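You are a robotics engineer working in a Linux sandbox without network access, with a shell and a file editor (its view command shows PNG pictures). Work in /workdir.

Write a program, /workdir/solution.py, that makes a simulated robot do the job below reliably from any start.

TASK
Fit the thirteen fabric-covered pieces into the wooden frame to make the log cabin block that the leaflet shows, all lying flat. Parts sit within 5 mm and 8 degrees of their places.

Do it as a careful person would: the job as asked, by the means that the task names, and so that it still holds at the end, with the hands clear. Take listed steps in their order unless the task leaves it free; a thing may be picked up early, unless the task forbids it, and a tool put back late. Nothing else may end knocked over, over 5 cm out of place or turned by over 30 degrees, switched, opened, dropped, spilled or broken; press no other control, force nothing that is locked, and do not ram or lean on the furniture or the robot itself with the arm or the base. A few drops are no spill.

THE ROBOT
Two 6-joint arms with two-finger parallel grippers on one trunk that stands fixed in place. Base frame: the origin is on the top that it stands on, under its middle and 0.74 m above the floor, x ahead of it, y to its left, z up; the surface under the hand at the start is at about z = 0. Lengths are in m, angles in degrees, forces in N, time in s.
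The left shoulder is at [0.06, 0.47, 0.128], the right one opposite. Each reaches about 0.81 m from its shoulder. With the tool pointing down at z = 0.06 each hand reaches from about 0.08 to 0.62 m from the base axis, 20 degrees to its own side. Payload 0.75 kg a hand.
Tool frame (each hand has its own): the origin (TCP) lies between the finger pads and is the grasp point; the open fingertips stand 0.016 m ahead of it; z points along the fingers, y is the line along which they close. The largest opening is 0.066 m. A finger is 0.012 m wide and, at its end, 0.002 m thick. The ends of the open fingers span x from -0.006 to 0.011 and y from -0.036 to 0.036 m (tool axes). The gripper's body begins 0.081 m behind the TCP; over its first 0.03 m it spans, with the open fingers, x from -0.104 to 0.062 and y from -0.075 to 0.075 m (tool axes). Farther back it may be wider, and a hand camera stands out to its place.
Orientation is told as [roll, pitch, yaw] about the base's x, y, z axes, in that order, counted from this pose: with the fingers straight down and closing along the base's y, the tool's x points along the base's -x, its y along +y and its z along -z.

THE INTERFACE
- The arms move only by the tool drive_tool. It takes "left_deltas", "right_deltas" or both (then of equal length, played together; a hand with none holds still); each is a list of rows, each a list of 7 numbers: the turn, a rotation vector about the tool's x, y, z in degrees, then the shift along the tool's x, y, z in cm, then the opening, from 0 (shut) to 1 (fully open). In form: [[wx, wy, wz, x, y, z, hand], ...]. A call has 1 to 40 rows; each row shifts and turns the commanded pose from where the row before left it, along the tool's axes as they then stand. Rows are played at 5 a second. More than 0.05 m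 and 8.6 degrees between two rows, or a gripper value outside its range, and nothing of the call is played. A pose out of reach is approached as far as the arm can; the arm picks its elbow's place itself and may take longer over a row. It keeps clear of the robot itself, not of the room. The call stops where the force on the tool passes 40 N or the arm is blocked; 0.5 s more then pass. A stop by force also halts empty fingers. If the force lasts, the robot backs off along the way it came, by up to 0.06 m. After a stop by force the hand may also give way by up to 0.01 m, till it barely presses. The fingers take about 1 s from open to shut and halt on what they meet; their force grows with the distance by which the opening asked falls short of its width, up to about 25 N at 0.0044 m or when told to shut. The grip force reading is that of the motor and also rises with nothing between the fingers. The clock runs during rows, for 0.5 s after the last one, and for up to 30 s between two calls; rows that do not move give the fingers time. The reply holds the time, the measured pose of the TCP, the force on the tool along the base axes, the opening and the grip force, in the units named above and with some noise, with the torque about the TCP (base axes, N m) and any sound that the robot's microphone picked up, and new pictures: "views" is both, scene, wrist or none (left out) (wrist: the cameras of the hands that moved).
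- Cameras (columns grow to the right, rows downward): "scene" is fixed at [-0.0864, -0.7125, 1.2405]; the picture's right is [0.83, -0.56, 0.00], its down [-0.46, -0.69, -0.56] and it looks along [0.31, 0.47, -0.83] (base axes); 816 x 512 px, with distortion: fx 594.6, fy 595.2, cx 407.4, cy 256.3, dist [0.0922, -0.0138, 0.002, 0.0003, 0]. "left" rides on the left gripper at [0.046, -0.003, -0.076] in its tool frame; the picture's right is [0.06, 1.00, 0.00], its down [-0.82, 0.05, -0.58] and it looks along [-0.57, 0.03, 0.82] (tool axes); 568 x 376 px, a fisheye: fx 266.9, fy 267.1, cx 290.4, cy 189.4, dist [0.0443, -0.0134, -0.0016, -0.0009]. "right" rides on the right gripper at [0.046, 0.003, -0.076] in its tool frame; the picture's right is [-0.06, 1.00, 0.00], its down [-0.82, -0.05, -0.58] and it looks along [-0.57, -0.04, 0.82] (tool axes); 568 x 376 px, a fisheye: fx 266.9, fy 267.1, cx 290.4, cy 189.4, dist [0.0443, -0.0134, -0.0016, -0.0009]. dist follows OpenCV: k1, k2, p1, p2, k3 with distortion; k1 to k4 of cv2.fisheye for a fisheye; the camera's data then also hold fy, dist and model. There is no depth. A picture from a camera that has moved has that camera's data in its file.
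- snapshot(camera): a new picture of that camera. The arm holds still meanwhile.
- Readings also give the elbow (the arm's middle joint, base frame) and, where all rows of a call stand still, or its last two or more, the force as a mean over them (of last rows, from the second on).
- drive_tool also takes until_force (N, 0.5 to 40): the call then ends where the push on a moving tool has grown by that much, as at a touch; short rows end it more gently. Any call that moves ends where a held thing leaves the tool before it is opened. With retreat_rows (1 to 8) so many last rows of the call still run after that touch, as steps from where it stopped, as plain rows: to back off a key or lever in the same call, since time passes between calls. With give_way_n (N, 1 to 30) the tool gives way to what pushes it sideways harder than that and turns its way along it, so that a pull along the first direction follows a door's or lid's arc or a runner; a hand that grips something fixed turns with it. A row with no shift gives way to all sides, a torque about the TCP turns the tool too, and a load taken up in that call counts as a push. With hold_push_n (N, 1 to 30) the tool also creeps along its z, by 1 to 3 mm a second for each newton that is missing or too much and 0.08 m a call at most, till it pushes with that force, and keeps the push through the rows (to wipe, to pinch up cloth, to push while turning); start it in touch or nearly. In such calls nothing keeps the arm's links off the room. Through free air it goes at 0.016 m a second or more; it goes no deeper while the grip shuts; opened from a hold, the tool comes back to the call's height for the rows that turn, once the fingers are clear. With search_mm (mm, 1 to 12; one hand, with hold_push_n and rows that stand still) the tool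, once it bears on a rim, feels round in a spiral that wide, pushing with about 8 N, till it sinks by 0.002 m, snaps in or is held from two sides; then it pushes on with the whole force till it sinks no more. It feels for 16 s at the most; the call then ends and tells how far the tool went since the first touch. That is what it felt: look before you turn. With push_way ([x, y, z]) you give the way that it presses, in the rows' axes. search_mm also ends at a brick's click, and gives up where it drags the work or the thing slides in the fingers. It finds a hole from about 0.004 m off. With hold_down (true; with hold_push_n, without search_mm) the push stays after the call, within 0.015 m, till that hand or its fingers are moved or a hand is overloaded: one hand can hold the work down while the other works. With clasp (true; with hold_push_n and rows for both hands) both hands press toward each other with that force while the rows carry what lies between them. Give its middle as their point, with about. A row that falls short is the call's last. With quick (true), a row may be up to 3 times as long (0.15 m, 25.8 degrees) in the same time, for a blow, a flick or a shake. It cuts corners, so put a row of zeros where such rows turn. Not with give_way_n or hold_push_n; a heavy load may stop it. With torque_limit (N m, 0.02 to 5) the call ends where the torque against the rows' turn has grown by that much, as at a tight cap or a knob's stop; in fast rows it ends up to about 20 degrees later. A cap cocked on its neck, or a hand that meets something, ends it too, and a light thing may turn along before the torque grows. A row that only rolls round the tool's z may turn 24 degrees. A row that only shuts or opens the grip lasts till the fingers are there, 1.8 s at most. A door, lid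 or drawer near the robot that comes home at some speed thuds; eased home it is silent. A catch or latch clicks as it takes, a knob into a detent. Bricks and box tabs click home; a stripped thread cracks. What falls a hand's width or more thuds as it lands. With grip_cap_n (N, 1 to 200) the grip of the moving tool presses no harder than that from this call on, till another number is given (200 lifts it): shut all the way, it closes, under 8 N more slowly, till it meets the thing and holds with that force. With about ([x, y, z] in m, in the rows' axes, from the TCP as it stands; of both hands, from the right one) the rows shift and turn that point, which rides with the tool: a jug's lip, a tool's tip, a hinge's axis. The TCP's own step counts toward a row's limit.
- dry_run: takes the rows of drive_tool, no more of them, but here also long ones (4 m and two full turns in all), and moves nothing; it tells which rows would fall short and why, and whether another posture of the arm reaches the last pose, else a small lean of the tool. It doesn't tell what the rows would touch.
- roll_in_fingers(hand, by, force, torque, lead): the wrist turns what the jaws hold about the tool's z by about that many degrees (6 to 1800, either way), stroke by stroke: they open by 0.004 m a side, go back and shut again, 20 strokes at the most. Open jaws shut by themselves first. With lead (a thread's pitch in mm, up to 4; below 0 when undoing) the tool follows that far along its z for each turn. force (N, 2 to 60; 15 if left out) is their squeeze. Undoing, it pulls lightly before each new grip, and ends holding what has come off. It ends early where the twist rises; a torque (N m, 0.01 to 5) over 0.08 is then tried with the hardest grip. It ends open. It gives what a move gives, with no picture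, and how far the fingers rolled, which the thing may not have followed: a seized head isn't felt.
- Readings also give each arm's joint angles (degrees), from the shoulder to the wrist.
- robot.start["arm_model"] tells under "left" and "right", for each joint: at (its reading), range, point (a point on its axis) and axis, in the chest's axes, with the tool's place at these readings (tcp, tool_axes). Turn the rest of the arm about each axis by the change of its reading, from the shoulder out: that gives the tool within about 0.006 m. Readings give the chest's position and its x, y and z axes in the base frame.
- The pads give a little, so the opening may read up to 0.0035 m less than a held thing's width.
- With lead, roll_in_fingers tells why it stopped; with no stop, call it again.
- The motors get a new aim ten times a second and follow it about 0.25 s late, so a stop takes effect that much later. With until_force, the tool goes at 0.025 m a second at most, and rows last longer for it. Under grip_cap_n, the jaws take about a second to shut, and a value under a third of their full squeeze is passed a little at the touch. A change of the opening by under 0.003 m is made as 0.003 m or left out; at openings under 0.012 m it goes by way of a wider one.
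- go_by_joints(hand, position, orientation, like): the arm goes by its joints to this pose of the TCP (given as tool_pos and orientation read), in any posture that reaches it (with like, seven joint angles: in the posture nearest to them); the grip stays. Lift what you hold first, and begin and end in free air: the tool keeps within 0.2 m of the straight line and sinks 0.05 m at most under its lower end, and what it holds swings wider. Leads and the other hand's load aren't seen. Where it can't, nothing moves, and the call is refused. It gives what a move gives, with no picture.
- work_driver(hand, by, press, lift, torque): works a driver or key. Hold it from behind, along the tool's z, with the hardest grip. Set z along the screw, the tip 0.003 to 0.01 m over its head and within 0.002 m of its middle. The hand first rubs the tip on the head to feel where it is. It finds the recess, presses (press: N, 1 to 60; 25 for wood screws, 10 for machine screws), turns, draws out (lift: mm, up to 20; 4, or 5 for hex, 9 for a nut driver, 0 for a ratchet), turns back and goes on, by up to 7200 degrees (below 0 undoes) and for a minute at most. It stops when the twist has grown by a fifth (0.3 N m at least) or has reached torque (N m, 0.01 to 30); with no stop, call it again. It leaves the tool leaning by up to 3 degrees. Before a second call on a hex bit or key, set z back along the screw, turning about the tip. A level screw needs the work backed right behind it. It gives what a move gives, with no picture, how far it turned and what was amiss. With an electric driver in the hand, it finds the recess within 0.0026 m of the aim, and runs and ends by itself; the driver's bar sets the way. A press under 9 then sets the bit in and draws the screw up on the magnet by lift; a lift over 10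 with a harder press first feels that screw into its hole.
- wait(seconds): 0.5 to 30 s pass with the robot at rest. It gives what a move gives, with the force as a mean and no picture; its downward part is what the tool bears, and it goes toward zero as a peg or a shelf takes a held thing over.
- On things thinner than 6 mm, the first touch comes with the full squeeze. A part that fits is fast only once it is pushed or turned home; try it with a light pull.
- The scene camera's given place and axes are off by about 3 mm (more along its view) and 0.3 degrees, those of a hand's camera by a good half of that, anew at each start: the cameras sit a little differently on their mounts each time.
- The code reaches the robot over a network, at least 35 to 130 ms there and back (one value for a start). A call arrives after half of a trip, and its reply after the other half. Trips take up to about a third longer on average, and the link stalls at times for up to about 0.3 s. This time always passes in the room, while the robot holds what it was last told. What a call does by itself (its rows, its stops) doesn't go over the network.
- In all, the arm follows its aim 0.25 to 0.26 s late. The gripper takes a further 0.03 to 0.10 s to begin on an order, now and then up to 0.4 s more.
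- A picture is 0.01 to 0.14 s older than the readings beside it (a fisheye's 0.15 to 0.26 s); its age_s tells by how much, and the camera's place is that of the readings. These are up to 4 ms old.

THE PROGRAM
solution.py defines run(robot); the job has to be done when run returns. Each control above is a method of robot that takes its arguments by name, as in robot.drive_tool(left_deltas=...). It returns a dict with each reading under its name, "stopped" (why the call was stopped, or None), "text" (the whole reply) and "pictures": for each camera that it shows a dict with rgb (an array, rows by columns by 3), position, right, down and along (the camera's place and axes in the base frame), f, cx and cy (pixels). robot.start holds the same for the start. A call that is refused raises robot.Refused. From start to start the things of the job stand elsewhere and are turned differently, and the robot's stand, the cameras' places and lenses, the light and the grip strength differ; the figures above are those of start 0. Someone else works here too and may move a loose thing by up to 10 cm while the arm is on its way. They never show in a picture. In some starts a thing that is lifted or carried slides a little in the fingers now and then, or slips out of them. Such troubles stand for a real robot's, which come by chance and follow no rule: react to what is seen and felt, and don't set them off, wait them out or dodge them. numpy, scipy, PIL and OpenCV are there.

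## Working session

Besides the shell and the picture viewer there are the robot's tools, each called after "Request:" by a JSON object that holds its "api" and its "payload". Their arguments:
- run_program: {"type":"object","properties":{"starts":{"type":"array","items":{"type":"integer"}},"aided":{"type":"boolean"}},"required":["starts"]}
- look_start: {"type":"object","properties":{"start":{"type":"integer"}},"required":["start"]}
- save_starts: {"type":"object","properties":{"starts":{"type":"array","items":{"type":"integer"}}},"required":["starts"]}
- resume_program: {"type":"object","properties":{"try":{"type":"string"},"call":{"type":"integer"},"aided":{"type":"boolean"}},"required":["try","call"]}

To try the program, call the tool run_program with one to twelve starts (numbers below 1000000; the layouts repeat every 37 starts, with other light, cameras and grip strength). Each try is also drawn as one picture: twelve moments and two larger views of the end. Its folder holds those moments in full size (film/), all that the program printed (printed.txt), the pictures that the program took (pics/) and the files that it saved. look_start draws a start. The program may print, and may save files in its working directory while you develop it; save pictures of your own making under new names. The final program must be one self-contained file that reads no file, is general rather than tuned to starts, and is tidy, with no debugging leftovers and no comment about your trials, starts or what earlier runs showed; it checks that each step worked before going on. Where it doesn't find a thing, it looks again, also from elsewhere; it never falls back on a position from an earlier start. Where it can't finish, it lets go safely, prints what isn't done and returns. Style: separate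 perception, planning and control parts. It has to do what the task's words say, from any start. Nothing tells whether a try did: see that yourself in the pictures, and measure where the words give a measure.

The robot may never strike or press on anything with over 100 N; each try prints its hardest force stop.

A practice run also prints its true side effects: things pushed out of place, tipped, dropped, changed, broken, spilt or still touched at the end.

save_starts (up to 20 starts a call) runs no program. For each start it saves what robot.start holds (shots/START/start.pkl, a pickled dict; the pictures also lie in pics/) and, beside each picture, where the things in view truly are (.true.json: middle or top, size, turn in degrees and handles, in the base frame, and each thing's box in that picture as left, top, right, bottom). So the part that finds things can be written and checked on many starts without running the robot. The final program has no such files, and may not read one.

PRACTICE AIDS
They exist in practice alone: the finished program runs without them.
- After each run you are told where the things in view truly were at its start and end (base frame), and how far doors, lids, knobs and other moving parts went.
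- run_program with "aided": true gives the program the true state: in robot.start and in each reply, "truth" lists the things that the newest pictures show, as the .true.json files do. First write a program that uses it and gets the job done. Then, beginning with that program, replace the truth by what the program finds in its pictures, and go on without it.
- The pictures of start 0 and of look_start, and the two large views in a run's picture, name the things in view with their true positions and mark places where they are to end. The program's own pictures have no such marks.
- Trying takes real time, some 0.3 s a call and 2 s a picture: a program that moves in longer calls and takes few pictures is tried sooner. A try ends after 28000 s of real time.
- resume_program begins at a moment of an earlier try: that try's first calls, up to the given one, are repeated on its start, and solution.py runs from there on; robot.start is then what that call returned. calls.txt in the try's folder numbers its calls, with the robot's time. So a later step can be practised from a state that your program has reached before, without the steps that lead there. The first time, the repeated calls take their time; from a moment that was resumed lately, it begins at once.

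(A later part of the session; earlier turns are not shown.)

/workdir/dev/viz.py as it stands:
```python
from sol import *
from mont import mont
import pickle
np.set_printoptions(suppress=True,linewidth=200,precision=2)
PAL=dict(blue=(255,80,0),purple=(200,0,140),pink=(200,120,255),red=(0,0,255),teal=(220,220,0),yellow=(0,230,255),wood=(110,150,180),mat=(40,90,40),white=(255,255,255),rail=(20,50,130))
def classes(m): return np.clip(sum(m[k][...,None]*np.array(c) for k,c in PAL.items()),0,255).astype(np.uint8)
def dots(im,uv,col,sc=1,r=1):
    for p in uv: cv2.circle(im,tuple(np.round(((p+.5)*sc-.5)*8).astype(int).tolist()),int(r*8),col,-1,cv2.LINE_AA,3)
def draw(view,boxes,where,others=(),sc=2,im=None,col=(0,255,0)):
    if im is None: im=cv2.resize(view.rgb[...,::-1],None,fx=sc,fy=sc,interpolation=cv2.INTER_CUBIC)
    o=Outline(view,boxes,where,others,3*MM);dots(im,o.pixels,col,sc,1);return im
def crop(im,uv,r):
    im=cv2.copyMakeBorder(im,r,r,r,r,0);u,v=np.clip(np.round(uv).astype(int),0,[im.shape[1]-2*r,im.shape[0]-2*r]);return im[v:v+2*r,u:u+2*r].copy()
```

```bash
cd /workdir; cat src/f_plan.py
```

```text
# ---------------------------------------------------------------------------
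# Planning
# ---------------------------------------------------------------------------

GRIP_DEPTH = 7.5 * MM
TRAVEL_HEIGHT = 82 * MM
STRAIGHT_ELBOW = 11 * DEG
SHOULDER_SWING = np.array([-66, 76.5]) * DEG
HANDOVER_COST = 1.8
LEANS = np.arange(-40, 41, 8) * DEG
FITTING_LEANS = LEANS[2:-2]
TOPPLING_ROLL = 46 * DEG
JAMMING_ANGLE = 10 * DEG


def surface_points(low, high, spacing=18 * MM):
    ticks = [np.linspace(a, b, int((b - a) / spacing) + 2) for a, b in zip(low, high)]
    points = np.array(list(itertools.product(*ticks)))
    return points[(np.isclose(points, low) | np.isclose(points, high)).any(1)]


# The hand in the tool's axes: as points, and as the balls (x, y, z, radius) that the robot keeps clear of its own arm.
PALM_POINTS = np.vstack([surface_points((-0.04, -0.075, -0.13), (0.065, 0.075, -0.08)),
                         surface_points((-0.115, -0.035, -0.17), (-0.04, 0.035, -0.08)),
                         surface_points((-0.045, -0.045, -0.24), (0.045, 0.045, -0.13))])
HAND_POINTS = np.vstack([surface_points((-0.006, -0.03, -0.02), (0.011, 0.03, 0.016)),
                         surface_points((-0.015, -0.06, -0.08), (0.03, 0.06, -0.04)), PALM_POINTS])
HAND_BALLS = np.array([(x, way * y, z, radius) for way in (1, -1) for x, y, z, radius in
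                       ((5, 8, 11, 4), (0, 41, -35, 25), (-93, 24, -129, 16), (-2, 32, -90, 49))]) * MM


def grip_pose(piece_pose, lean=0.0, along=0.0, roll=0.0):
    """The tool's pose for gripping a piece across its width. It may lean along the piece and roll about it."""
    depth = GRIP_DEPTH + 8 * MM * abs(np.sin(roll))
    tips = pose((along, 0, PIECE_HEIGHT / 2 - depth), turn(X * roll) @ turn(Y * lean) @ DOWN)
    return piece_pose @ tips @ pose(-Z * FINGERTIP)


def fingertips(opening):
    return np.array(list(itertools.product((-6 * MM, 6 * MM), (-opening / 2, opening / 2), (FINGERTIP,))))


def lifted(tool):
    return at_height(tool, max(TRAVEL_HEIGHT, tool[2, 3] + 35 * MM))


def load_points(piece, held):
    return transform(held, surface_points(-piece.box.size / 2, piece.box.size / 2))


def eased(count):
    return (1 - np.cos(np.linspace(0, np.pi, count + 1)[1:])) / 2


def line(start, end, fractions):
    step = difference(end, start)
    return [nudged(start, step * fraction) for fraction in fractions]


def slow_line(start, end, shift=1.5 * MM, angle=2 * DEG):
    step = difference(end, start)
    count = int(max(np.linalg.norm(step[:3]) / shift, np.linalg.norm(step[3:]) / angle)) + 1
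    return line(start, end, np.arange(1, count + 1) / count)


def eased_line(start, end, shift=12 * MM):
    step = difference(end, start)
    return line(start, end, eased(int(max(np.linalg.norm(step[:3]) / shift, np.linalg.norm(step[3:]) / (3.5 * DEG))) + 2))


def cheapest_first(options, first_cost, further_cost):
    """Yields the options of finite cost, the cheapest first. The further cost is worked out only where it matters."""
    queue = []
    for order, option in enumerate(sorted(options, key=first_cost)):
        while queue and queue[0][0] <= first_cost(option):
            yield heapq.heappop(queue)[2]
        cost = first_cost(option) + further_cost(option)
        if cost < np.inf:
            heapq.heappush(queue, (cost, order, option))
    yield from (option for _, _, option in sorted(queue))


class Reach:
    """Judges poses and lays out routes for one arm among the known obstacles."""

    def __init__(self, calibration, scene):
        self.calibration, self.kinematics, self.scene = calibration, calibration.kinematics, scene

    def clearance(self, tool, load=None):
        points = transform(tool, HAND_POINTS if load is None else np.vstack([HAND_POINTS, load]))
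        return min(box.distance(points).min() for box in self.scene.obstacles)

    def own_clearance(self, joints):
        """The hand's distance from its own upper arm and from the arm's foot."""
        tool, (_, shoulder, elbow, *_), _ = self.kinematics.chain(joints)
        body = np.vstack([np.c_[np.linspace(shoulder, elbow, 12), np.full(12, 0.04)], (shoulder[0] + 0.007, shoulder[1], 0.035, 0.11)])
        apart = np.linalg.norm(transform(tool, HAND_BALLS[:, :3])[:, None] - body[:, :3], axis=-1)
        return (apart - body[:, 3] - HAND_BALLS[:, 3:]).min()

    def cost(self, tool, load=None, margin=12 * MM):
        """How awkward a pose is; infinite where it is out of reach or too near something."""
        clearance, palm = self.clearance(tool, load), transform(tool, PALM_POINTS)[:, 2].min()
        joints = self.calibration.joints(tool) if clearance >= margin and palm > 28 * MM else None
        if joints is None:
            return np.inf
        low, high = np.vstack([SHOULDER_SWING, self.kinematics.limits[1:] + np.array([3, -3]) * DEG]).T
        room, bend, own = np.minimum(joints - low, high - joints).min(), joints[2] - STRAIGHT_ELBOW, self.own_clearance(joints)
        if bend < 15 * DEG or room < DEG or own < 4 * MM:
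            return np.inf
        return float(4 * ramp(bend, 55 * DEG, 15 * DEG) ** 2 + ramp(room, 5 * DEG, DEG) + 2 * ramp(own, 25 * MM, 4 * MM)
                     + ramp(clearance, 35 * MM, 12 * MM) + ramp(palm, 45 * MM, 28 * MM) + 0.5 * ramp(abs(joints[5]), 130 * DEG, 175 * DEG))

    def visit_cost(self, tools, load=None):
        """The cost of coming down from the travel height through these poses."""
        worst = 0.0
        for tool in [*tools, lifted(tools[0])]:
            worst = max(worst, self.cost(tool, load) if worst < np.inf else worst)
        return worst

    def first_viewpoint(self, tool):
        """A pose from which to look at what lies at a grip: back along the tool's axis, or else straight above."""
        back = shifted(tool, tool[:3, 2] * (lifted(tool) - tool)[2, 3] / tool[2, 2])
        return back if self.cost(back) < self.cost(lifted(tool)) + 1.5 else lifted(tool)

    def second_viewpoint(self, first, piece):
        """A pose beside the first from which the piece's height and its nearer end show."""
        sideways, backward = unit(first[:3, 1] * (1, 1, 0)), unit(first[:3, 0] * (1, 1, 0))
        best = max(0.0, piece.length / 2 - 40 * MM)
        options = [(shifted(first, sideways * side + backward * back + Z * 15 * MM), (best - back) / 0.05 + (40 * MM - abs(side)) / 0.03)
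                   for side in np.array([40, -40, 20, -20, 0]) * MM for back in (best, best / 2, 0, -30 * MM) if side or back]
        return min(options, key=lambda option: 0.5 * self.cost(option[0]) + option[1])[0]

    def arc(self, start, end, inward, upward):
        """Poses along a swing about the shoulder that bulges inward and upward by so much."""
        shoulder, sign = self.kinematics.points[0], self.kinematics.sign
        places = np.array([start[:3, 3], end[:3, 3]]) - shoulder
        radius, heading = np.hypot(places[:, 0], places[:, 1]), np.arctan2(places[:, 1], places[:, 0])
        roll = [self.kinematics.wrist_roll(tool) for tool in (start, end)]
        yaw = yaw_of(start) + np.array([0, sign * (roll[1] - roll[0]) + heading[1] - heading[0]])
        leans = [turn_vector(turn(-Z * angle) @ tool[:3, :3] @ DOWN @ turn(Z * np.pi)) for angle, tool in zip(yaw, (start, end))]
        length = np.linalg.norm([np.ptp(radius), np.ptp(heading) * radius.max(), np.ptp(places[:, 2])]) + abs(inward) + upward
        count = int(max(length / (22 * MM), (np.ptp(yaw) + np.linalg.norm(leans[1] - leans[0])) / (4.5 * DEG))) + 3
        poses = []
        for fraction in eased(count):
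            mix, bulge = np.array([1 - fraction, fraction]), np.sin(np.pi * fraction)
            place = turn(Z * (mix @ heading)) @ X * (mix @ radius - inward * bulge) + Z * (mix @ places[:, 2] + upward * bulge)
            poses.append(pose(shoulder + place, turn(Z * (mix @ yaw)) @ turn(mix @ leans) @ turn(Z * np.pi) @ DOWN))
        return poses

    def routes(self, start, end, load=None):
        """Clear routes between two poses, the most direct first."""
        margin = min(12 * MM, self.clearance(start, load) - MM, self.clearance(end, load) - MM)
        for upward, inward in itertools.product((0, 0.08), (0, 0.03, 0.06, -0.05, 0.1, 0.15, -0.1, 0.2)):
            poses = self.arc(start, end, inward, upward)
            leaving = [tool for tool in poses[:-1:2] if np.linalg.norm((tool - start)[:3, 3]) > 20 * MM]
            if all(self.cost(tool, load, margin) < np.inf for tool in leaving):
                yield poses


def insertion_poses(scene, piece):
    """The held piece's poses from above its slot until it is level inside it.

    One end dips in, short of its wall, is pushed against that wall, and keeps
    pushing while the other end comes down. Between walls on all sides, a corner dips.
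    """
    slot, (rim_ahead, rim_behind, outer_rim, _), enclosed = scene.slot(piece), scene.rims(piece), scene.is_enclosed(piece)
    dip, spare, back = (4.2 + 0.5 * piece.cells) * MM, (2.5 + 0.3 * piece.cells) * MM, -(3.5 + 0.4 * piece.cells) * MM
    pitch = np.arcsin(max(0.0, rim_behind - rim_ahead + dip + spare) / piece.length)
    roll = np.arcsin((dip + spare) / CELL) * enclosed
    corner = np.array([piece.length, CELL, -PIECE_HEIGHT]) / 2

    def posed(along, outward, height, tilt):
        place = transform(slot, corner + (along, outward, 0))
        axes = slot[:3, :3] @ turn(np.array([-roll, pitch, 0]) * tilt)
        return pose(np.r_[place[:2], height], axes) @ pose(-corner)

    push = np.array([2.5, 3.5]) * MM
    outward = push if enclosed else (0.8 * back, 0.8 * back)
    return [posed(back, back, FRAME_FLOOR + PIECE_HEIGHT + 6 * MM, 1),
            posed(back, back, rim_ahead - dip, 1),
            posed(push[0], outward[0], rim_ahead - dip, 1),
            posed(push[1], outward[1], min(rim_ahead, rim_behind, outer_rim) - 6.5 * MM, 0)]


def seating_poses(scene, piece, level, held):
    """The tool's poses with the level piece against the outer wall, and then as deep as floor and fingertips allow."""
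    place = transform(scene.slot(piece), (0.5 * MM, 2.5 * MM, 0))
    home = pose(place, level[:3, :3]) @ inverse(held)
    tips = transform(home, fingertips(0))[:, 2].min()
    return shifted(home, Z * (level[2, 3] - place[2])), shifted(home, Z * max(MM, max(scene.rims(piece)[2:]) + MM - tips))


@dataclass
class Grip:
    """How an arm takes a piece, and whether it carries it straight to its slot or puts it down for another grip.

    The tool may lean along the piece, grip it off its middle (by a share of its
    length) and roll about it. A twisted grip only turns the piece on the table:
    the fingers jam before they are square on it, and it would swing if lifted.
    """

    side: str
    quarters: int
    lean: float
    along: float = 0.0
    twist: float = 0.0
    roll: float = 0.0
    direct: bool = False

    @property
    def awkwardness(self):
        return (self.lean / (20 * DEG)) ** 2 + (self.along / 0.18) ** 2 + abs(self.twist) / (16 * DEG) + abs(self.roll) / (4 * DEG)

    @property
    def span(self):
        """The least opening that fits round the piece."""
        return CELL / np.cos(self.twist) + 20 * MM * abs(np.tan(self.twist)) + 8 * MM * abs(np.sin(self.roll))

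    def gripped(self, piece, where, short_by=0.0):
        """The pose of a piece that lies there once the fingers have shut on it, or have nearly turned it square."""
        square = where if abs(roll_of(where)) > 6 * DEG else without_roll(where)
        turned = flat_pose(self.along * piece.length, 0, 0, self.twist - np.sign(self.twist) * short_by)
        return square @ turned @ pose(-X * self.along * piece.length)

    def tool(self, piece, where):
        return grip_pose(self.gripped(piece, where), self.lean, self.along * piece.length, self.roll)

    def room(self, piece, where, neighbours):
        """The room for the fingertips beside the piece, and for the piece where it is twisted to."""
        points = transform(self.tool(piece, where), fingertips(self.span))
        if self.twist:
            points = np.vstack([points, load_points(piece, self.gripped(piece, where))])
        return min(box.distance(points).min() for box in neighbours if box.material != "wood")

    def opening(self, piece, where, neighbours):
        return min(FULL_OPENING, self.span + np.clip(2 * (self.room(piece, where, neighbours) - 3 * MM), 6 * MM, 11 * MM))


def placings(scene, reach, piece, held):
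    """The cost and the quarter turns of each way in which the held piece can go into its slot."""
    poses, load = insertion_poses(scene, piece), load_points(piece, held)
    costs = [(reach.visit_cost([turned_about(poses[step], quarters) @ inverse(held) for step in (0, 3)], load), quarters)
             for quarters in piece.turns]
    return sorted(option for option in costs if option[0] < np.inf)


def placing_cost(scene, reaches, piece, grip):
    if abs(grip.lean) > FITTING_LEANS[-1] or abs(grip.along) > 0.25 or grip.twist or grip.roll:
        return np.inf
    return min(placings(scene, reaches[grip.side], piece, inverse(grip.tool(piece, np.eye(4)))), default=[np.inf])[0]


def grip_costs(scene, reaches, piece):
    """The cost of getting the piece into its slot from each plain grip, straight or after a regrip; the best first."""
    rated = []
    for side in reaches:
        grips = [Grip(side, 0, lean) for lean in LEANS]
        costs = np.array([grip.awkwardness + placing_cost(scene, reaches, piece, grip) for grip in grips])
        rated += [(min(cost, grip.awkwardness + HANDOVER_COST + costs.min()), grip) for cost, grip in zip(costs, grips)]
    return sorted(rated, key=lambda option: option[0])


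def plan_grips(scene, reaches, piece):
    """Yields the ways to take a piece, the best first."""
    neighbours, where = scene.neighbours(piece), piece.pose
    handover = HANDOVER_COST * (1 + piece.handovers) + min(grip_costs(scene, reaches, piece)[0][0], 10)

    def further_cost(grip):
        turned = turned_about(where, grip.quarters)
        cost = reaches[grip.side].visit_cost([grip.tool(piece, turned)])
        if cost == np.inf:
            return cost
        placing = np.inf if piece.on_side else placing_cost(scene, reaches, piece, grip)
        grip.direct = placing < handover
        hides_tilt = piece.cells < 3 and grip.lean > 10 * DEG
        return cost + min(placing, handover) + hides_tilt + 7 * ramp(grip.room(piece, turned, neighbours), 11 * MM, 2 * MM) ** 2

    offsets = (0.0, -0.2, 0.2, -0.33, 0.33) if piece.cells > 2 else (0.0,)
    twists, rolls = np.array([0, -20, 20, -40, 40]) * DEG * (piece.cells > 1), np.array([0, -12, 12, -24, 24]) * DEG
    choices = itertools.product(reaches, piece.turns, LEANS, offsets, set(twists), rolls)
    return cheapest_first(itertools.starmap(Grip, choices), lambda grip: grip.awkwardness, further_cost)


def free_places(scene, piece):
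    """The poses in which a piece would lie clear on the frame's floor, the mat or a board."""
    top, (floor, *others) = scene.top, scene.neighbours(piece) + scene.obstacles
    room, inside = np.min([box.ground_distance(top.points) for box in others], 0), floor.ground_distance(top.points) < 0
    outside = top.table() * ~inside * (room > 12 * MM)
    grounds = ((inside * (room > 3 * MM), FRAME_FLOOR, 1, 0.99), (outside * top.materials["mat"], 0.0, 2, 0.92),
               (outside * top.materials["wood"], BOARD_HEIGHT, 2, 0.92))
    size, places = (piece.length + 12 * MM, CELL + (100 if piece.on_side else 26) * MM), []
    for (ground, height, step, share), angle in itertools.product(grounds, np.arange(0, 180, 30) * DEG):
        spots = transform(scene.frame, np.array(list(itertools.product(*[range(-28, 29, step)] * 2, [0]))) * CELL / 2)
        yaw = yaw_of(scene.frame) + angle
        free = top.at(top.mean(ground.astype(np.float32), yaw, (0, 0), size), spots) > share
        places += [flat_pose(x, y, height + PIECE_HEIGHT / 2, yaw + half) for x, y, _ in spots[free] for half in (0, np.pi)]
    return places


def resting_places(scene, reaches, side, piece, held):
    """Yields poses in which an arm can put a piece down for a better grip, the best first.

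    A piece that is on its side is best put down on an edge, rolled so far that it topples flat.
    """
    load, takers = load_points(piece, held), grip_costs(scene, reaches, piece)

    def rolled(place, roll):
        rise = (PIECE_HEIGHT * abs(np.sin(roll)) + CELL * np.cos(roll) - PIECE_HEIGHT) / 2 + MM
        return place @ pose(Z * rise, turn(X * roll))

    def first_cost(place):
        return 10 * np.linalg.norm((place - scene.frame)[:2, 3]) - 8 * abs(roll_of(place))

    def further_cost(place):
        put, take = reaches[side].visit_cost([place @ inverse(held)], load), 6.0
        for (cost, grip), quarters in itertools.product(takers, piece.turns):
            if cost < take and put < np.inf and not piece.on_side:
                take = min(take, cost + reaches[grip.side].visit_cost([grip.tool(piece, turned_about(place, quarters))]))
        return put + take

    places = sorted(free_places(scene, piece), key=first_cost)[:1500]
    if piece.on_side:
        places = [rolled(place, way * TOPPLING_ROLL) for place in places for way in (1, -1, 0)]
    return cheapest_first(places, first_cost, further_cost)


def pressing_poses(scene, reaches, piece):
    """The arms and poses for pressing a piece's higher end home with shut fingers, the best first."""
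    slot, (_, ahead, behind) = scene.slot(piece), scene.misfit(piece, piece.pose)
    spot = slot @ pose(X * (piece.length - CELL) / 2 * np.clip((ahead - behind) / (3 * MM), -1, 1))
    grips = itertools.starmap(Grip, itertools.product(reaches, range(4), FITTING_LEANS))
    options = [(grip.side, grip.tool(piece, turned_about(spot, grip.quarters)), abs(grip.lean) / (8 * DEG)) for grip in grips]
    return [option[:2] for option in cheapest_first(options, lambda option: option[2], lambda option: reaches[option[0]].visit_cost([option[1]]))]


# For two rounds of looking: the left tool's x, y and z, and its pitch and yaw in degrees. The right arm mirrors them.
VIEWPOINTS = (((0.33, 0.13, 0.22, 0, 0), (0.21, 0.10, 0.24, 0, 0), (0.15, 0.21, 0.24, 26, 0),
               (0.22, 0.32, 0.24, 0, 0), (0.43, 0.31, 0.24, 0, 0), (0.31, 0.48, 0.24, 0, 0)),
              ((0.39, 0.09, 0.19, 0, 0), (0.27, 0.08, 0.19, 0, 0), (0.16, 0.12, 0.2, 10, 0), (0.13, 0.24, 0.2, 15, -30),
               (0.27, 0.27, 0.19, 0, 0), (0.46, 0.35, 0.19, 0, 0), (0.42, 0.52, 0.19, 0, 0), (0.28, 0.55, 0.2, 15, 0)))
PARKING = VIEWPOINTS[0][-1]


def viewpoint(sign, x, y, z, pitch, yaw):
    return pose((x, sign * y, z), turn(Z * sign * yaw * DEG) @ turn(Y * pitch * DEG) @ DOWN)


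def block_viewpoints(scene, sign):
    """Poses above the frame's half on one arm's side."""
    x, y = scene.frame[:2, 3]
    return [viewpoint(sign, x + ahead, sign * y + 0.04, 0.11, 0, 0) for ahead in (-0.05, 0.03)]
```

```bash
cd /workdir; cat src/d_block.py
```

```text
# ---------------------------------------------------------------------------
# Perception: the frame, the leaflet and the pieces
# ---------------------------------------------------------------------------

@dataclass(eq=False)
class Piece:
    """A piece of the block. Its slot's x runs along it toward the piece before it; its y points outward."""

    fabric: str
    cells: int
    slot: np.ndarray
    pose: np.ndarray = None
    known_print: tuple = None
    on_side: bool = False
    fitted: bool = False
    pressed: bool = False
    handovers: int = 0
    missed_at: tuple = ()

    def __str__(self):
        return f"{self.fabric} {self.cells}-cell piece"

    def forget(self):
        """Notes that the place where it was thought to lie led to nothing."""
        self.pose, self.missed_at = None, (*self.missed_at, self.pose[:3, 3])

    def turned_like(self, where, model):
        """Of the poses that give it the same shape in that place, the one nearest to the model."""
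        options = [turned_about(where, quarters) for quarters in self.turns]
        return min(options, key=lambda option: np.linalg.norm(difference(option, model)))

    @property
    def length(self):
        return self.cells * CELL

    @property
    def turns(self):
        """The quarter turns that leave its shape the same."""
        return range(0, 4, 1 if self.cells == 1 and not self.on_side else 2)

    @property
    def box(self):
        """Its visible shape, without the rounding of its edges."""
        width, height = (PIECE_HEIGHT, CELL) if self.on_side else (CELL, PIECE_HEIGHT)
        return Box(np.eye(4), np.array([self.length - MM, width - MM, height]), self.fabric)

    @property
    def slot_box(self):
        return Box(self.slot, np.array([self.length, CELL, PIECE_HEIGHT]), self.fabric)


def without_roll(piece_pose, up=Z):
    """The piece's pose, turned about the middle line of its top until that is level across."""
    along = piece_pose[:3, 0]
    across = unit(np.cross(up, along))
    top = transform(piece_pose, Z * PIECE_HEIGHT / 2)
    return pose(top, np.column_stack([along, across, np.cross(along, across)])) @ pose(-Z * PIECE_HEIGHT / 2)


def log_cabin():
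    """The leaflet's block in its order: three rings from the outside in (far, left, near, right), then the centre."""
    height, pieces = FRAME_FLOOR + PIECE_HEIGHT / 2, []
    for ring, fabrics in zip((3, 2, 1), (("blue", "pink"), ("purple", "yellow"), ("teal", "white"))):
        for side, (shorter, along) in enumerate(((0, 0), (1, -0.5), (1, -0.5), (2, 0))):
            slot = flat_pose(0, 0, height, (side - 1) * np.pi / 2) @ pose((along * CELL, ring * CELL, 0))
            pieces.append(Piece(fabrics[side // 2], 2 * ring + 1 - shorter, slot))
    return pieces + [Piece("red", 1, flat_pose(0, 0, height, -np.pi / 2))]


def frame_boxes():
    rail = np.array([(FRAME_OUTER - FRAME_INNER) / 2, FRAME_OUTER, FRAME_HEIGHT])
    middle = pose(((FRAME_OUTER + FRAME_INNER) / 4, 0, FRAME_HEIGHT / 2))
    floor = Box(pose(Z * FRAME_FLOOR / 2), np.array([FRAME_INNER, FRAME_INNER, FRAME_FLOOR]), "wood")
    return [floor] + [Box(flat_pose(0, 0, 0, side * np.pi / 2) @ middle, rail, "rail") for side in range(4)]


FLUSH, SEATED = 2.5 * MM, 4.5 * MM
ALIKE, KNOWN_AGAIN = 0.65, 0.5
LEAFLET_SIZE = np.array([0.004, 0.42, 0.297])
LEAFLET_PANEL = Box(pose(axes=turn(Y * 28 * DEG)) @ pose(Z * LEAFLET_SIZE[2] / 2), LEAFLET_SIZE, "white")
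LEAFLET_STAND = Box(pose((0.13, 0, 0.06)), np.array([0.12, 0.42, 0.12]), "white")
MAST = [Box(pose(Z * 0.015), np.array([0.11, 0.11, 0.03]), "white"), Box(pose(Z * 0.1), np.array([0.07, 0.07, 0.2]), "white")]


class TopMap:
    """What several views show of each material, as seen from straight above at the height of the pieces' tops."""

    PITCH = 2.5 * MM

    def __init__(self, views, hidden_by=()):
        x, y = np.arange(-0.12, 0.74, self.PITCH), np.arange(-0.8, 0.8, self.PITCH)
        self.points = np.stack(np.broadcast_arrays(x[None], y[:, None], PIECE_HEIGHT + BOARD_HEIGHT / 2), -1)
        totals, weights = dict.fromkeys([*HUES, "white"], 0), 0
        for view in views:
            pixels, offsets = view.project(self.points), self.points - view.pose[:3, 3]
            distance, rays = np.linalg.norm(offsets, axis=-1), unit(offsets)
            seen = view.shows(pixels) & (rays[..., 2] < -0.45)
            for box in hidden_by:
                seen &= np.isinf(box.entry(view.pose[:3, 3], rays)[0])
            samples = {name: sample(view.materials[name], pixels) for name in totals}
            weight = (seen * (rays[..., 2] * 0.3 / distance) ** 4 * np.clip(sum(samples.values()), 0.2, 1)).astype(np.float32)
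            totals, weights = {name: totals[name] + weight * samples[name] for name in totals}, weights + weight
        self.materials = {name: total / (weights + 1e-4) for name, total in totals.items()}

    def table(self):
        """The area that the mat spans."""
        mat = cv2.morphologyEx((self.materials["mat"] > 0.7).astype(np.uint8), cv2.MORPH_OPEN, np.ones((11, 11), np.uint8))
        return cv2.fillConvexPoly(np.zeros_like(mat), cv2.convexHull(cv2.findNonZero(mat)), 1) if mat.any() else mat

    def mean(self, image, yaw, middle, size):
        """At each spot, the image's mean over a rectangle that lies at middle in axes turned by yaw."""
        half = int((np.abs(middle) + np.divide(size, 2)).sum() / self.PITCH) + 1
        spots = np.dstack(np.meshgrid(*[np.arange(-half, half + 1) * self.PITCH] * 2)) @ turn(Z * yaw)[:2, :2]
        kernel = ramp(np.abs(spots - middle) - np.divide(size, 2), self.PITCH / 2, -self.PITCH / 2).prod(-1)
        return cv2.filter2D(image, -1, kernel / kernel.sum(), borderType=cv2.BORDER_CONSTANT)

    def at(self, image, spots):
        return sample(image, (spots[None, :, :2] - self.points[0, 0, :2]) / self.PITCH)[0]

    def peaks(self, score, yaws, count=1):
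        """The score and pose at the highest peaks of score(yaw)."""
        scores = np.array([score(yaw) for yaw in yaws])
        best = scores.max(0)
        spots = np.argwhere(best == cv2.dilate(best, np.ones((9, 9), np.uint8)))
        spots = spots[np.argsort(-best[tuple(spots.T)])[:count]]
        return [(best[row, column], flat_pose(*self.points[row, column, :2], 0, yaws[scores[:, row, column].argmax()]))
                for row, column in spots]


def best_views(views, where, count):
    """The views that show a place most squarely and most fully."""
    points = transform(where, list(itertools.product((-CELL, 0, CELL), (-CELL, 0, CELL), (0,))))

    def worth(view):
        offset = where[:3, 3] - view.pose[:3, 3]
        return view.shows(view.project(points)).mean() * -offset[2] / (offset @ offset)

    return sorted(views, key=worth, reverse=True)[:count]


def find_frame(views, boxes):
    """The frame's pose, its x pointing away from the robot; None if it doesn't show."""
    top = TopMap(views)
    rail, width = top.materials["rail"], (FRAME_OUTER - FRAME_INNER) / 2

    def score(yaw):
        sides = [top.mean(rail, yaw + side * np.pi / 2, (FRAME_OUTER / 2 - width / 2, 0), (width, FRAME_OUTER)) for side in range(4)]
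        return np.mean(sides, 0) + np.min(sides, 0) - top.mean(rail, yaw, (0, 0), (FRAME_INNER - CELL,) * 2)

    guess = top.peaks(score, np.arange(-45, 45, 5) * DEG)[0][1]
    fit = fit_boxes(best_views(views, guess, 3), boxes, guess, on_table(5 * MM, 2 * DEG), spacing=5 * MM)
    note("find frame", fit=fit)
    return flattened(fit.pose) if fit.quality > 0.4 else None


def find_leaflet(views, frame):
    """The pose of the leaflet's lower edge behind the frame; None if it doesn't show."""
    top = TopMap(views)
    paper, mat, width = top.materials["white"], top.materials["mat"], LEAFLET_SIZE[1]
    behind = top.points[..., 0] > frame[0, 3] + FRAME_OUTER / 4

    def score(yaw):
        edge = top.mean(paper - mat, yaw, (CELL / 2, 0), (CELL, width)) + top.mean(mat - paper, yaw, (-CELL / 2, 0), (CELL, width))
        return behind * (edge + sum(top.mean(mat, yaw, (CELL, way * (width + 2 * CELL) / 2), (2 * CELL, CELL)) for way in (1, -1)) / 4)

    guess = top.peaks(score, np.arange(-30, 31, 3) * DEG)[0][1] @ pose(X * 15 * MM)
    fit = fit_boxes(best_views(views, guess, 4), [LEAFLET_PANEL], guess, on_table(10 * MM, 2 * DEG), spacing=10 * MM)
    note("find leaflet", fit=fit)
    return flattened(fit.pose) if fit.quality > 0.3 else None


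def coverage(views, piece, where, others):
    """How evenly the piece's fabric covers its cells there, less how far it goes on beyond them."""
    middles = [(along - (piece.cells - 1) / 2, 0, 0) for along in (*range(piece.cells), -1, piece.cells)]
    middles += [(0, -1, 0), (0, 1, 0)] * (piece.cells == 1)
    spots = np.array(list(itertools.product(*[np.linspace(-9, 9, 7) * MM] * 2, [PIECE_HEIGHT / 2])))
    points = transform(where, spots + np.array(middles)[:, None] * CELL)
    total, count = 0, 0
    for view in views:
        pixels, rays = view.project(points), unit(points[piece.cells:] - view.pose[:3, 3])
        counted = view.shows(pixels)
        for box in [piece.box.placed(where), *others]:
            if box.material == piece.fabric or (piece.fabric == "white" and box.material in WHITE_IN_PRINT):
                counted[piece.cells:] &= np.isinf(box.entry(view.pose[:3, 3], rays)[0])
        total, count = total + (counted * sample(view.materials[piece.fabric], pixels)).sum(1), count + counted.sum(1)
    inside, beyond = np.split(total / np.maximum(count, 10), [piece.cells])
    return (inside.min() - beyond.max()) / max(inside.mean(), 0.4)


def best_fit(views, piece, guesses, spread, others):
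    near = [box for box in others if box.distance(guesses[0][:3, 3]) < piece.length / 2 + 2 * CELL]
    return max((fit_boxes(views, [piece.box], guess, spread, near) for guess in guesses), key=lambda fit: fit.support * fit.quality)


def fit_lying(views, piece, guess, others=()):
    """Fits a piece that lies near a guess. A square is tried at three turns."""
    angles = (0, 30 * DEG, -30 * DEG) if piece.cells == 1 else (0,)
    spread = np.r_[5 * MM, 5 * MM, 3 * MM, np.array([7, min(8, 16 / piece.cells), 5 if piece.cells > 2 else 8]) * DEG]
    return best_fit(views, piece, [guess @ pose(axes=turn(Z * angle)) for angle in angles], spread, others)


def fit_by_top(views, piece, guess, others, roll=6 * DEG, pitch=6 * DEG):
    """Fits a piece's height and tilt by its print in two views, and the rest by its outline."""
    likeness, where = match_top(views, piece.box.placed(guess), roll, pitch)
    spread = [2.5 * MM, 2.5 * MM, 0.3 * MM, roll / 4, pitch / 8 / piece.cells, 4 * DEG]
    return replace(best_fit(views, piece, [where], spread, others), likeness=likeness)


def fit_any_way_up(views, piece, others):
    """Fits a piece that may also lean on something or lie on its side. Returns the fit and whether it is on its side."""
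    def option(weight, on_side, start):
        turned = replace(piece, on_side=on_side)
        fit = fit_by_top(views, turned, fit_lying(views, turned, start, others).pose, others)
        sunk = ground_height(others, piece, fit.pose) + turned.box.size[2] / 2 - fit.pose[2, 3]
        weight *= (0.85 if on_side or abs(roll_of(fit.pose)) > 20 * DEG else 1) * (0.5 if sunk > 3 * MM else 1)
        return weight * fit.support * fit.quality ** 2 * fit.likeness ** 4, fit, on_side

    options = [option(1.2, piece.on_side, piece.pose)]
    first = options[0][1]
    if first.quality < 0.8 and first.likeness > KNOWN_AGAIN or piece.on_side:
        for on_side, quarters, roll in itertools.product((False, True), range(1 + (piece.cells == 1)), (0, 28 * DEG, -28 * DEG)):
            rise = 2.5 * MM * (piece.on_side - on_side)
            options.append(option(1, on_side, turned_about(without_roll(first.pose), quarters) @ pose(Z * rise, turn(X * roll))))
    return max(options, key=lambda rated: rated[0])[1:]


def fit_held(view, piece, guess, others):
    """Finds a piece between the fingers, where it may have slid along or tipped. Returns its print's likeness and its pose."""
    spread = np.array([2.5 * MM, MM, 2 * MM, 0.4 * DEG, 3 * DEG, 0.7 * DEG])

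    def tracked(start):
        return track_print(view, piece.box.placed(start), piece.known_print, spread)

    def worth(match):
        return match[0] + 0.4 * best_fit([view], piece, [match[1]], spread / 10, others).quality

    first = tracked(guess)
    if first[0] > 0.75 and abs((inverse(guess) @ first[1])[0, 3]) < 3.5 * MM:
        return first
    slides = itertools.product(np.array([0, -8, 8]) * MM, np.array([0, -10, 10]) * DEG)
    starts = [best_fit([view], piece, [guess @ pose(X * along, turn(Y * tip))], 1.3 * spread, others).pose for along, tip in slides]
    other = max(map(tracked, starts), key=worth)
    return other if worth(other) > worth(first) + 0.04 else first


def piece_candidates(top, views, piece, taken):
    """The worth and pose of the places, clear of the boxes that are taken, that look like the piece."""
    cloth = cv2.morphologyEx(top.materials["yellow"], cv2.MORPH_OPEN, np.ones((15, 15), np.uint8))
    cloth = cv2.morphologyEx(cloth, cv2.MORPH_CLOSE, np.ones((61, 61), np.uint8))
    fabric = top.materials[piece.fabric] * top.table() * (1 - 0.9 * cv2.dilate(cloth, np.ones((5, 5), np.uint8)))
    for box in taken:
        if box.size[2] > CELL:
            fabric[box.distance(top.points) < 15 * MM] = 0
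        elif box.material == piece.fabric or (piece.fabric == "white" and box.material != "wood"):
            fabric[box.ground_distance(top.points) < 2 * MM] = 0

    def score(yaw):
        inside = top.mean(fabric, yaw, (0, 0), (piece.length - 4 * MM, CELL - 4 * MM))
        ends = [top.mean(fabric, yaw, (way * (piece.length / 2 + 10 * MM), 0), (12 * MM, CELL)) for way in (1, -1)]
        sides = [top.mean(fabric, yaw, (0, way * (CELL / 2 + 8 * MM)), (piece.length, 10 * MM)) for way in (1, -1)]
        return inside - (sum(sides) + sum(ends) / 2) / 3 - np.max(sides + ends, 0) / 4

    yaws = np.arange(0, 90 if piece.cells == 1 else 180, 6 if piece.cells > 3 else 10) * DEG
    peaks = top.peaks(score, yaws, (8 if piece.fabric == "white" else 4) + len(piece.missed_at))
    for height, guess in peaks:
        if height > max(0.05, 0.4 * peaks[0][0]):
            seen_in = best_views(views, guess, 3)
            level = max(ground_height(taken, piece, guess), BOARD_HEIGHT / 2) + PIECE_HEIGHT / 2
            fit = fit_lying(seen_in, piece, at_height(guess, level), taken)
            cover = coverage(seen_in, piece, fit.pose, taken)
            note("candidate", piece=piece, height=height, fit=fit, cover=cover)
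            if fit.quality + cover + height > 1.4:
                misses = sum(np.linalg.norm(place - fit.pose[:3, 3]) < 15 * MM for place in piece.missed_at)
                yield fit.quality + cover + height - 0.6 * misses, fit.pose


def top_height(boxes, points):
    """The height of the highest level box under any of the points."""
    return max((box.pose[2, 3] + box.size[2] / 2 for box in boxes if box.ground_distance(points).min() < 0), default=0.0)


def ground_height(boxes, piece, where):
    """The height at which a piece would rest on the boxes, taking the mean of its two halves."""
    half = np.outer(np.linspace(0, piece.length / 2 - 6 * MM, 5), X)
    return np.mean([top_height(boxes, transform(where, way * half)) for way in (1, -1)])


def find_pieces(top, views, pieces, taken):
    """The poses of those pieces that the views show. White is sought last, as other prints hold white too."""
    found = {}
    for white in (False, True):
        boxes = taken + [piece.box.placed(where) for piece, where in found.items()]
        candidates = [(worth, piece, where) for piece in pieces if (piece.fabric == "white") == white
                      for worth, where in piece_candidates(top, views, piece, boxes)]
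        for _, piece, where in sorted(candidates, key=lambda candidate: -candidate[0]):
            middles = transform(where, np.outer(np.arange(piece.cells) - (piece.cells - 1) / 2, X * CELL))
            if piece not in found and all(other.box.placed(place).distance(middles).min() > 0 for other, place in found.items()):
                found[piece] = where
    return found


class Scene:
    """What is known of the things on the table."""

    def __init__(self):
        self.pieces = log_cabin()
        self.base = np.eye(4)
        self.frame = self.leaflet = self.top = None

    @property
    def loose(self):
        return [piece for piece in self.pieces if not piece.fitted]

    @property
    def obstacles(self):
        """The things that stand tall."""
        leaflet = [] if self.leaflet is None else [box.placed(self.leaflet) for box in (LEAFLET_PANEL, LEAFLET_STAND)]
        return [box.placed(self.base) for box in MAST] + leaflet

    def block(self, where=np.eye(4)):
        """The frame with the pieces that are fitted."""
        return [box.placed(where) for box in frame_boxes() + [piece.slot_box for piece in self.pieces if piece.fitted]]

    def neighbours(self, piece):
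        """The things that lie low, but for this piece."""
        lying = [other for other in self.loose if other is not piece and other.pose is not None]
        return self.block(self.frame) + [other.box.placed(other.pose) for other in lying]

    def slot(self, piece):
        return self.frame @ piece.slot

    def rims(self, piece):
        """The heights around a piece's slot: ahead, behind, outward and inward."""
        probes = np.array([X * (piece.length + CELL), -X * (piece.length + CELL), Y * 2 * CELL, -Y * 2 * CELL]) / 2
        return [top_height(self.block(), transform(piece.slot, probe[None])) for probe in probes]

    def is_enclosed(self, piece):
        return min(self.rims(piece)) > FRAME_FLOOR + MM

    def misfit(self, piece, where):
        """How far a piece lies off its slot: sideways at worst, and upward at its end ahead and its end behind."""
        corners = np.array([(x, y, PIECE_HEIGHT) for x in (piece.length, -piece.length) for y in (CELL, -CELL)]) / 2
        flat = not piece.on_side and abs(roll_of(where)) < 16 * DEG
        where = inverse(self.slot(piece)) @ without_roll(where)
        misses = [transform(turned_about(where, quarters), corners) - corners for quarters in piece.turns]
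        miss = min(misses, key=np.linalg.norm)
        return np.abs(miss[:, :2]).max() if flat else np.inf, miss[:2, 2].max(), miss[2:, 2].max()

    def is_inside(self, piece, where, play=5 * MM):
        """Whether both ends of a piece are down between the walls of its slot."""
        sideways, *rises = self.misfit(piece, where)
        return sideways < play and all(FRAME_FLOOR + rise < rim - 3 * MM for rise, rim in zip(rises, self.rims(piece)))

    def is_down(self, piece, where, within):
        return self.is_inside(piece, where) and max(self.misfit(piece, where)[1:]) < within

    def lies_home(self, piece, views):
        """Whether two views show the piece flush in its slot; notes its pose if so."""
        neighbours, slot = self.neighbours(piece), piece.turned_like(self.slot(piece), piece.pose)
        fit = fit_by_top(views, replace(piece, on_side=False), slot, neighbours, DEG, min(piece.cells, 4) * 1.5 * DEG)
        cover = coverage(views, piece, fit.pose, neighbours)
        note("home", views=views, fit=fit, boxes=[piece.box], guess=slot, others=neighbours, cover=cover)
        outlined = fit.quality + cover > 1.3 or self.is_enclosed(piece) and cover > 0.7
        home = fit.likeness > ALIKE and outlined and self.is_down(piece, fit.pose, FLUSH)
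        if home:
            piece.pose, piece.on_side = fit.pose, False
        return home

    def measure(self, piece, views):
        """Measures a piece from two views, near where it should lie; False if it isn't there."""
        if np.linalg.norm((piece.pose - self.slot(piece))[:2, 3]) < CELL / 2 and self.lies_home(piece, views):
            return True
        neighbours = self.neighbours(piece)
        fit, piece.on_side = fit_any_way_up(views, piece, neighbours)
        cover = coverage(views, piece, fit.pose, neighbours)
        note("piece", views=views, fit=fit, boxes=[piece.box], guess=piece.pose, others=neighbours, cover=cover)
        found = fit.likeness > ALIKE and fit.quality > 0.45 and fit.quality + cover > 0.9
        piece.pose = fit.pose if found else piece.pose
        return found

    def track_frame(self, views, others=()):
        """Follows small moves of the frame; False if it isn't where it was.

        The points of an edge err together, as at a shadow, so the fit counts for far less than their number.
        """
        fit = fit_boxes(views, self.block(), self.frame, on_table(3 * MM, DEG), others, 5 * MM)
        note("frame", views=views, fit=fit, boxes=self.block(), others=others, guess=self.frame)
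        if fit.quality > 0.45:
            known = np.diag(np.square(on_table(1.5 * MM, 0.4 * DEG)))
            gain = known @ np.linalg.inv(known + 300 * fit.covariance)
            self.frame = flattened(nudged(self.frame, gain @ difference(fit.pose, self.frame)))
        return fit.quality > 0.45

    def take_stock(self, views):
        """Finds everything anew; returns whether nothing is missing."""
        frame = find_frame(views, self.block())
        if frame is None:
            return False
        self.frame, leaflet = frame, find_leaflet(views, frame)
        self.leaflet = self.leaflet if leaflet is None else leaflet
        self.top = TopMap(views, self.obstacles)
        for piece in self.loose:
            piece.pose, piece.on_side = None, False
        for piece, where in find_pieces(self.top, views, self.loose, self.obstacles + self.block(frame)).items():
            piece.pose = where
        return self.leaflet is not None and all(piece.pose is not None for piece in self.loose)
```

```bash
cd /workdir; cat dev/show; cat dev/wrap.py; ls runs/017_start27 | head -30; grep -n "teal 2" runs/017_start27/notes.txt | head -50
```

```text
#!/bin/bash
awk -v a=$2 -v b=$3 '$1>=a&&$1<=b' /workdir/runs/$1/notes.txt | grep -v candidate | grep -E -v "${4:-^$}" | cut -c1-150 | sed 's/np.float64//g; s/ rims=.*//; s/-cell piece//'; echo
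"""Practice wrapper: runs sol.run with logging."""
import traceback,time,types,os
import rec
from viz import *
import sol
def fmt(d): return '[%4.1f %4.1f %4.1f|%5.2f %5.2f %5.2f]'%(*d[:3]/MM,*d[3:]/DEG)
def hook(robot,out='.',pictures=True,stream=None):
    log=stream or open(out+'/notes.txt','w')
    def note(tag,**k):
        s='%d t%.0f %s'%(robot.n,robot.last['clock'],tag)
        if tag=='candidate': s+=' %s %s h%.2f q%.2f c%.2f'%(k['piece'],np.round(k['fit'].pose[:3,3]*1000),k['height'],k['fit'].quality,k['cover'])
        elif tag=='survey': s+=' missing %s'%[str(p) for p in k['scene'].loose if p.pose is None]
        elif tag.startswith('find'): s+=' q%.2f %s %.1f'%(k['fit'].quality,np.round(k['fit'].pose[:2,3]*1000),yaw_of(k['fit'].pose)/DEG)
        elif tag=='plan': g=k['grip'];s+=' %s %s direct %d lean %.0f along %.2f twist %.0f roll %.0f'%(k['piece'],g.side,g.direct,g.lean/DEG,g.along,g.twist/DEG,g.roll/DEG)
        elif 'fit' in k:
            f=k['fit'];A=np.kron(np.eye(2),k['guess'][:3,:3]);s+=' q%.2f n%d g%s '%(f.quality,f.support,''.join('%d'%v.on_grid for v in k['views']))+fmt(A.T@difference(f.pose,k['guess']))
            if 'cover' in k: s+=' c%.2f l%.2f'%(k['cover'],f.likeness)
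            if 'tool' in k: h=inverse(k['tool'])@f.pose;s+=' hand '+fmt(np.r_[h[:3,3],turn_vector(h[:3,:3]@DOWN)])
            if pictures: cv2.imwrite(out+'/n%03d_%s.jpg'%(robot.n,tag),np.hstack([draw(v,k['boxes'],f.pose,k.get('others',())) for v in k['views']]))
        elif tag=='step':
            arm=k['arm'];ax=arm.reach.scene.slot(k['piece'])[:3,:3];A=np.kron(np.eye(2),ax)
            s+=' %s %s F%s'%(k['k'],fmt(A.T@difference(arm.tool@arm.held,k['end']@arm.held)),np.round(ax.T@robot.last[arm.side+'_force']))
        else: s+=' '+' '.join(fmt(v) if n=='miss' else '%s=%s'%(n,v) for n,v in k.items())
        print(s,file=log,flush=True)
    sol.note=note
def run(robot):
    robot=rec.Rec(robot);hook(robot)
    sol.print=lambda *a:print(*a,file=open('said.txt','a'))
    try: sol.run(robot)
    except Exception: traceback.print_exc(file=open('said.txt','a'));raise
def inject(robot,p,seed,most):
    """Practice only: lets go of held pieces on the way."""
    rng=np.random.default_rng(seed);follow=sol.Arm.follow;left=[most];seen={}
    def f(self,path,rest=1,touching=False):
        if self.held is not None and self.grips and not touching and len(path)>3 and left[0]>0 and np.linalg.norm((path[-1]-self.tool)[:3,3])>.015 and rng.random()<p:
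            left[0]-=1;k=int(rng.integers(2,len(path)+1));rows,self.aim,self.way=self.rows(path[:k])
            for r in rows[-3:]: r[6]=.5
            self.play(rows);self.play(self.still_rows(1));self.aim,self.way=self.reading,np.zeros(6)
            raise sol.Trouble('injected slip')
        return follow(self,path,rest,touching)
    sol.Arm.follow=f
calls.txt
film
film.png
log.pkl
n043_piece.jpg
n048_piece.jpg
n050_near.jpg
n054_held.jpg
n057_frame.jpg
n057_held.jpg
n059_frame.jpg
n059_held.jpg
n078_frame.jpg
n078_held.jpg
n085_frame.jpg
n085_home.jpg
n090_piece.jpg
n092_near.jpg
n096_held.jpg
n099_frame.jpg
n099_held.jpg
n145_frame.jpg
n145_home.jpg
n145_piece.jpg
n148_near.jpg
n152_held.jpg
n155_frame.jpg
n155_held.jpg
n157_frame.jpg
n157_held.jpg
31:38 t49 candidate teal 2-cell piece [ 300. -331.   15.] h0.83 q0.95 c0.97
32:38 t49 candidate teal 2-cell piece [376. 255.  16.] h0.62 q0.75 c-0.06
95:140 t206 candidate teal 2-cell piece [ 300. -331.   16.] h0.84 q0.96 c0.96
96:140 t206 candidate teal 2-cell piece [376. 255.  15.] h0.61 q0.76 c-0.04
158:235 t350 candidate teal 2-cell piece [ 300. -331.   15.] h0.84 q0.95 c0.96
159:235 t350 candidate teal 2-cell piece [376. 255.  16.] h0.63 q0.81 c-0.06
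217:325 t487 candidate teal 2-cell piece [ 300. -331.   16.] h0.84 q0.95 c0.96
218:325 t487 candidate teal 2-cell piece [376. 255.  15.] h0.60 q0.83 c-0.05
362:556 t826 plan teal 2-cell piece right direct 0 lean 0 along 0.00 twist 0 roll 0
368:577 t866 plan teal 2-cell piece left direct 1 lean -24 along 0.00 twist 0 roll 0
373:591 t882 trouble piece=teal 2-cell piece why=injected slip
376:629 t928 candidate teal 2-cell piece [273. -85.  23.] h0.76 q0.72 c0.92
386:632 t947 plan teal 2-cell piece right direct 1 lean -24 along 0.00 twist 0 roll 0
389:635 t948 trouble piece=teal 2-cell piece why=it needs another grip
390:638 t963 plan teal 2-cell piece right direct 1 lean -24 along 0.00 twist 0 roll 0
396:652 t989 trouble piece=teal 2-cell piece why=injected slip
399:692 t1045 candidate teal 2-cell piece [185.  11.  14.] h0.81 q0.87 c0.93
408:694 t1062 plan teal 2-cell piece left direct 1 lean 0 along 0.00 twist 0 roll 0
411:697 t1064 trouble piece=teal 2-cell piece why=there is no room for the fingers beside it
412:699 t1068 plan teal 2-cell piece left direct 0 lean 0 along 0.00 twist 0 roll 0
415:702 t1070 trouble piece=teal 2-cell piece why=there is no room for the fingers beside it
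416:704 t1075 plan teal 2-cell piece left direct 0 lean 0 along 0.00 twist 0 roll 0
419:707 t1077 trouble piece=teal 2-cell piece why=there is no room for the fingers beside it
420:709 t1081 plan teal 2-cell piece left direct 0 lean 0 along 0.00 twist 0 roll 0
423:712 t1083 trouble piece=teal 2-cell piece why=there is no room for the fingers beside it
424:714 t1088 plan teal 2-cell piece left direct 0 lean 0 along 0.00 twist 0 roll 0
427:717 t1090 trouble piece=teal 2-cell piece why=there is no room for the fingers beside it
428:719 t1094 plan teal 2-cell piece left direct 0 lean 0 along 0.00 twist 0 roll 0
431:722 t1096 trouble piece=teal 2-cell piece why=there is no room for the fingers beside it
432:724 t1101 plan teal 2-cell piece left direct 0 lean 0 along 0.00 twist 0 roll 0
435:727 t1103 trouble piece=teal 2-cell piece why=there is no room for the fingers beside it
436:729 t1107 plan teal 2-cell piece left direct 0 lean 0 along 0.00 twist 0 roll 0
439:732 t1109 trouble piece=teal 2-cell piece why=there is no room for the fingers beside it
```

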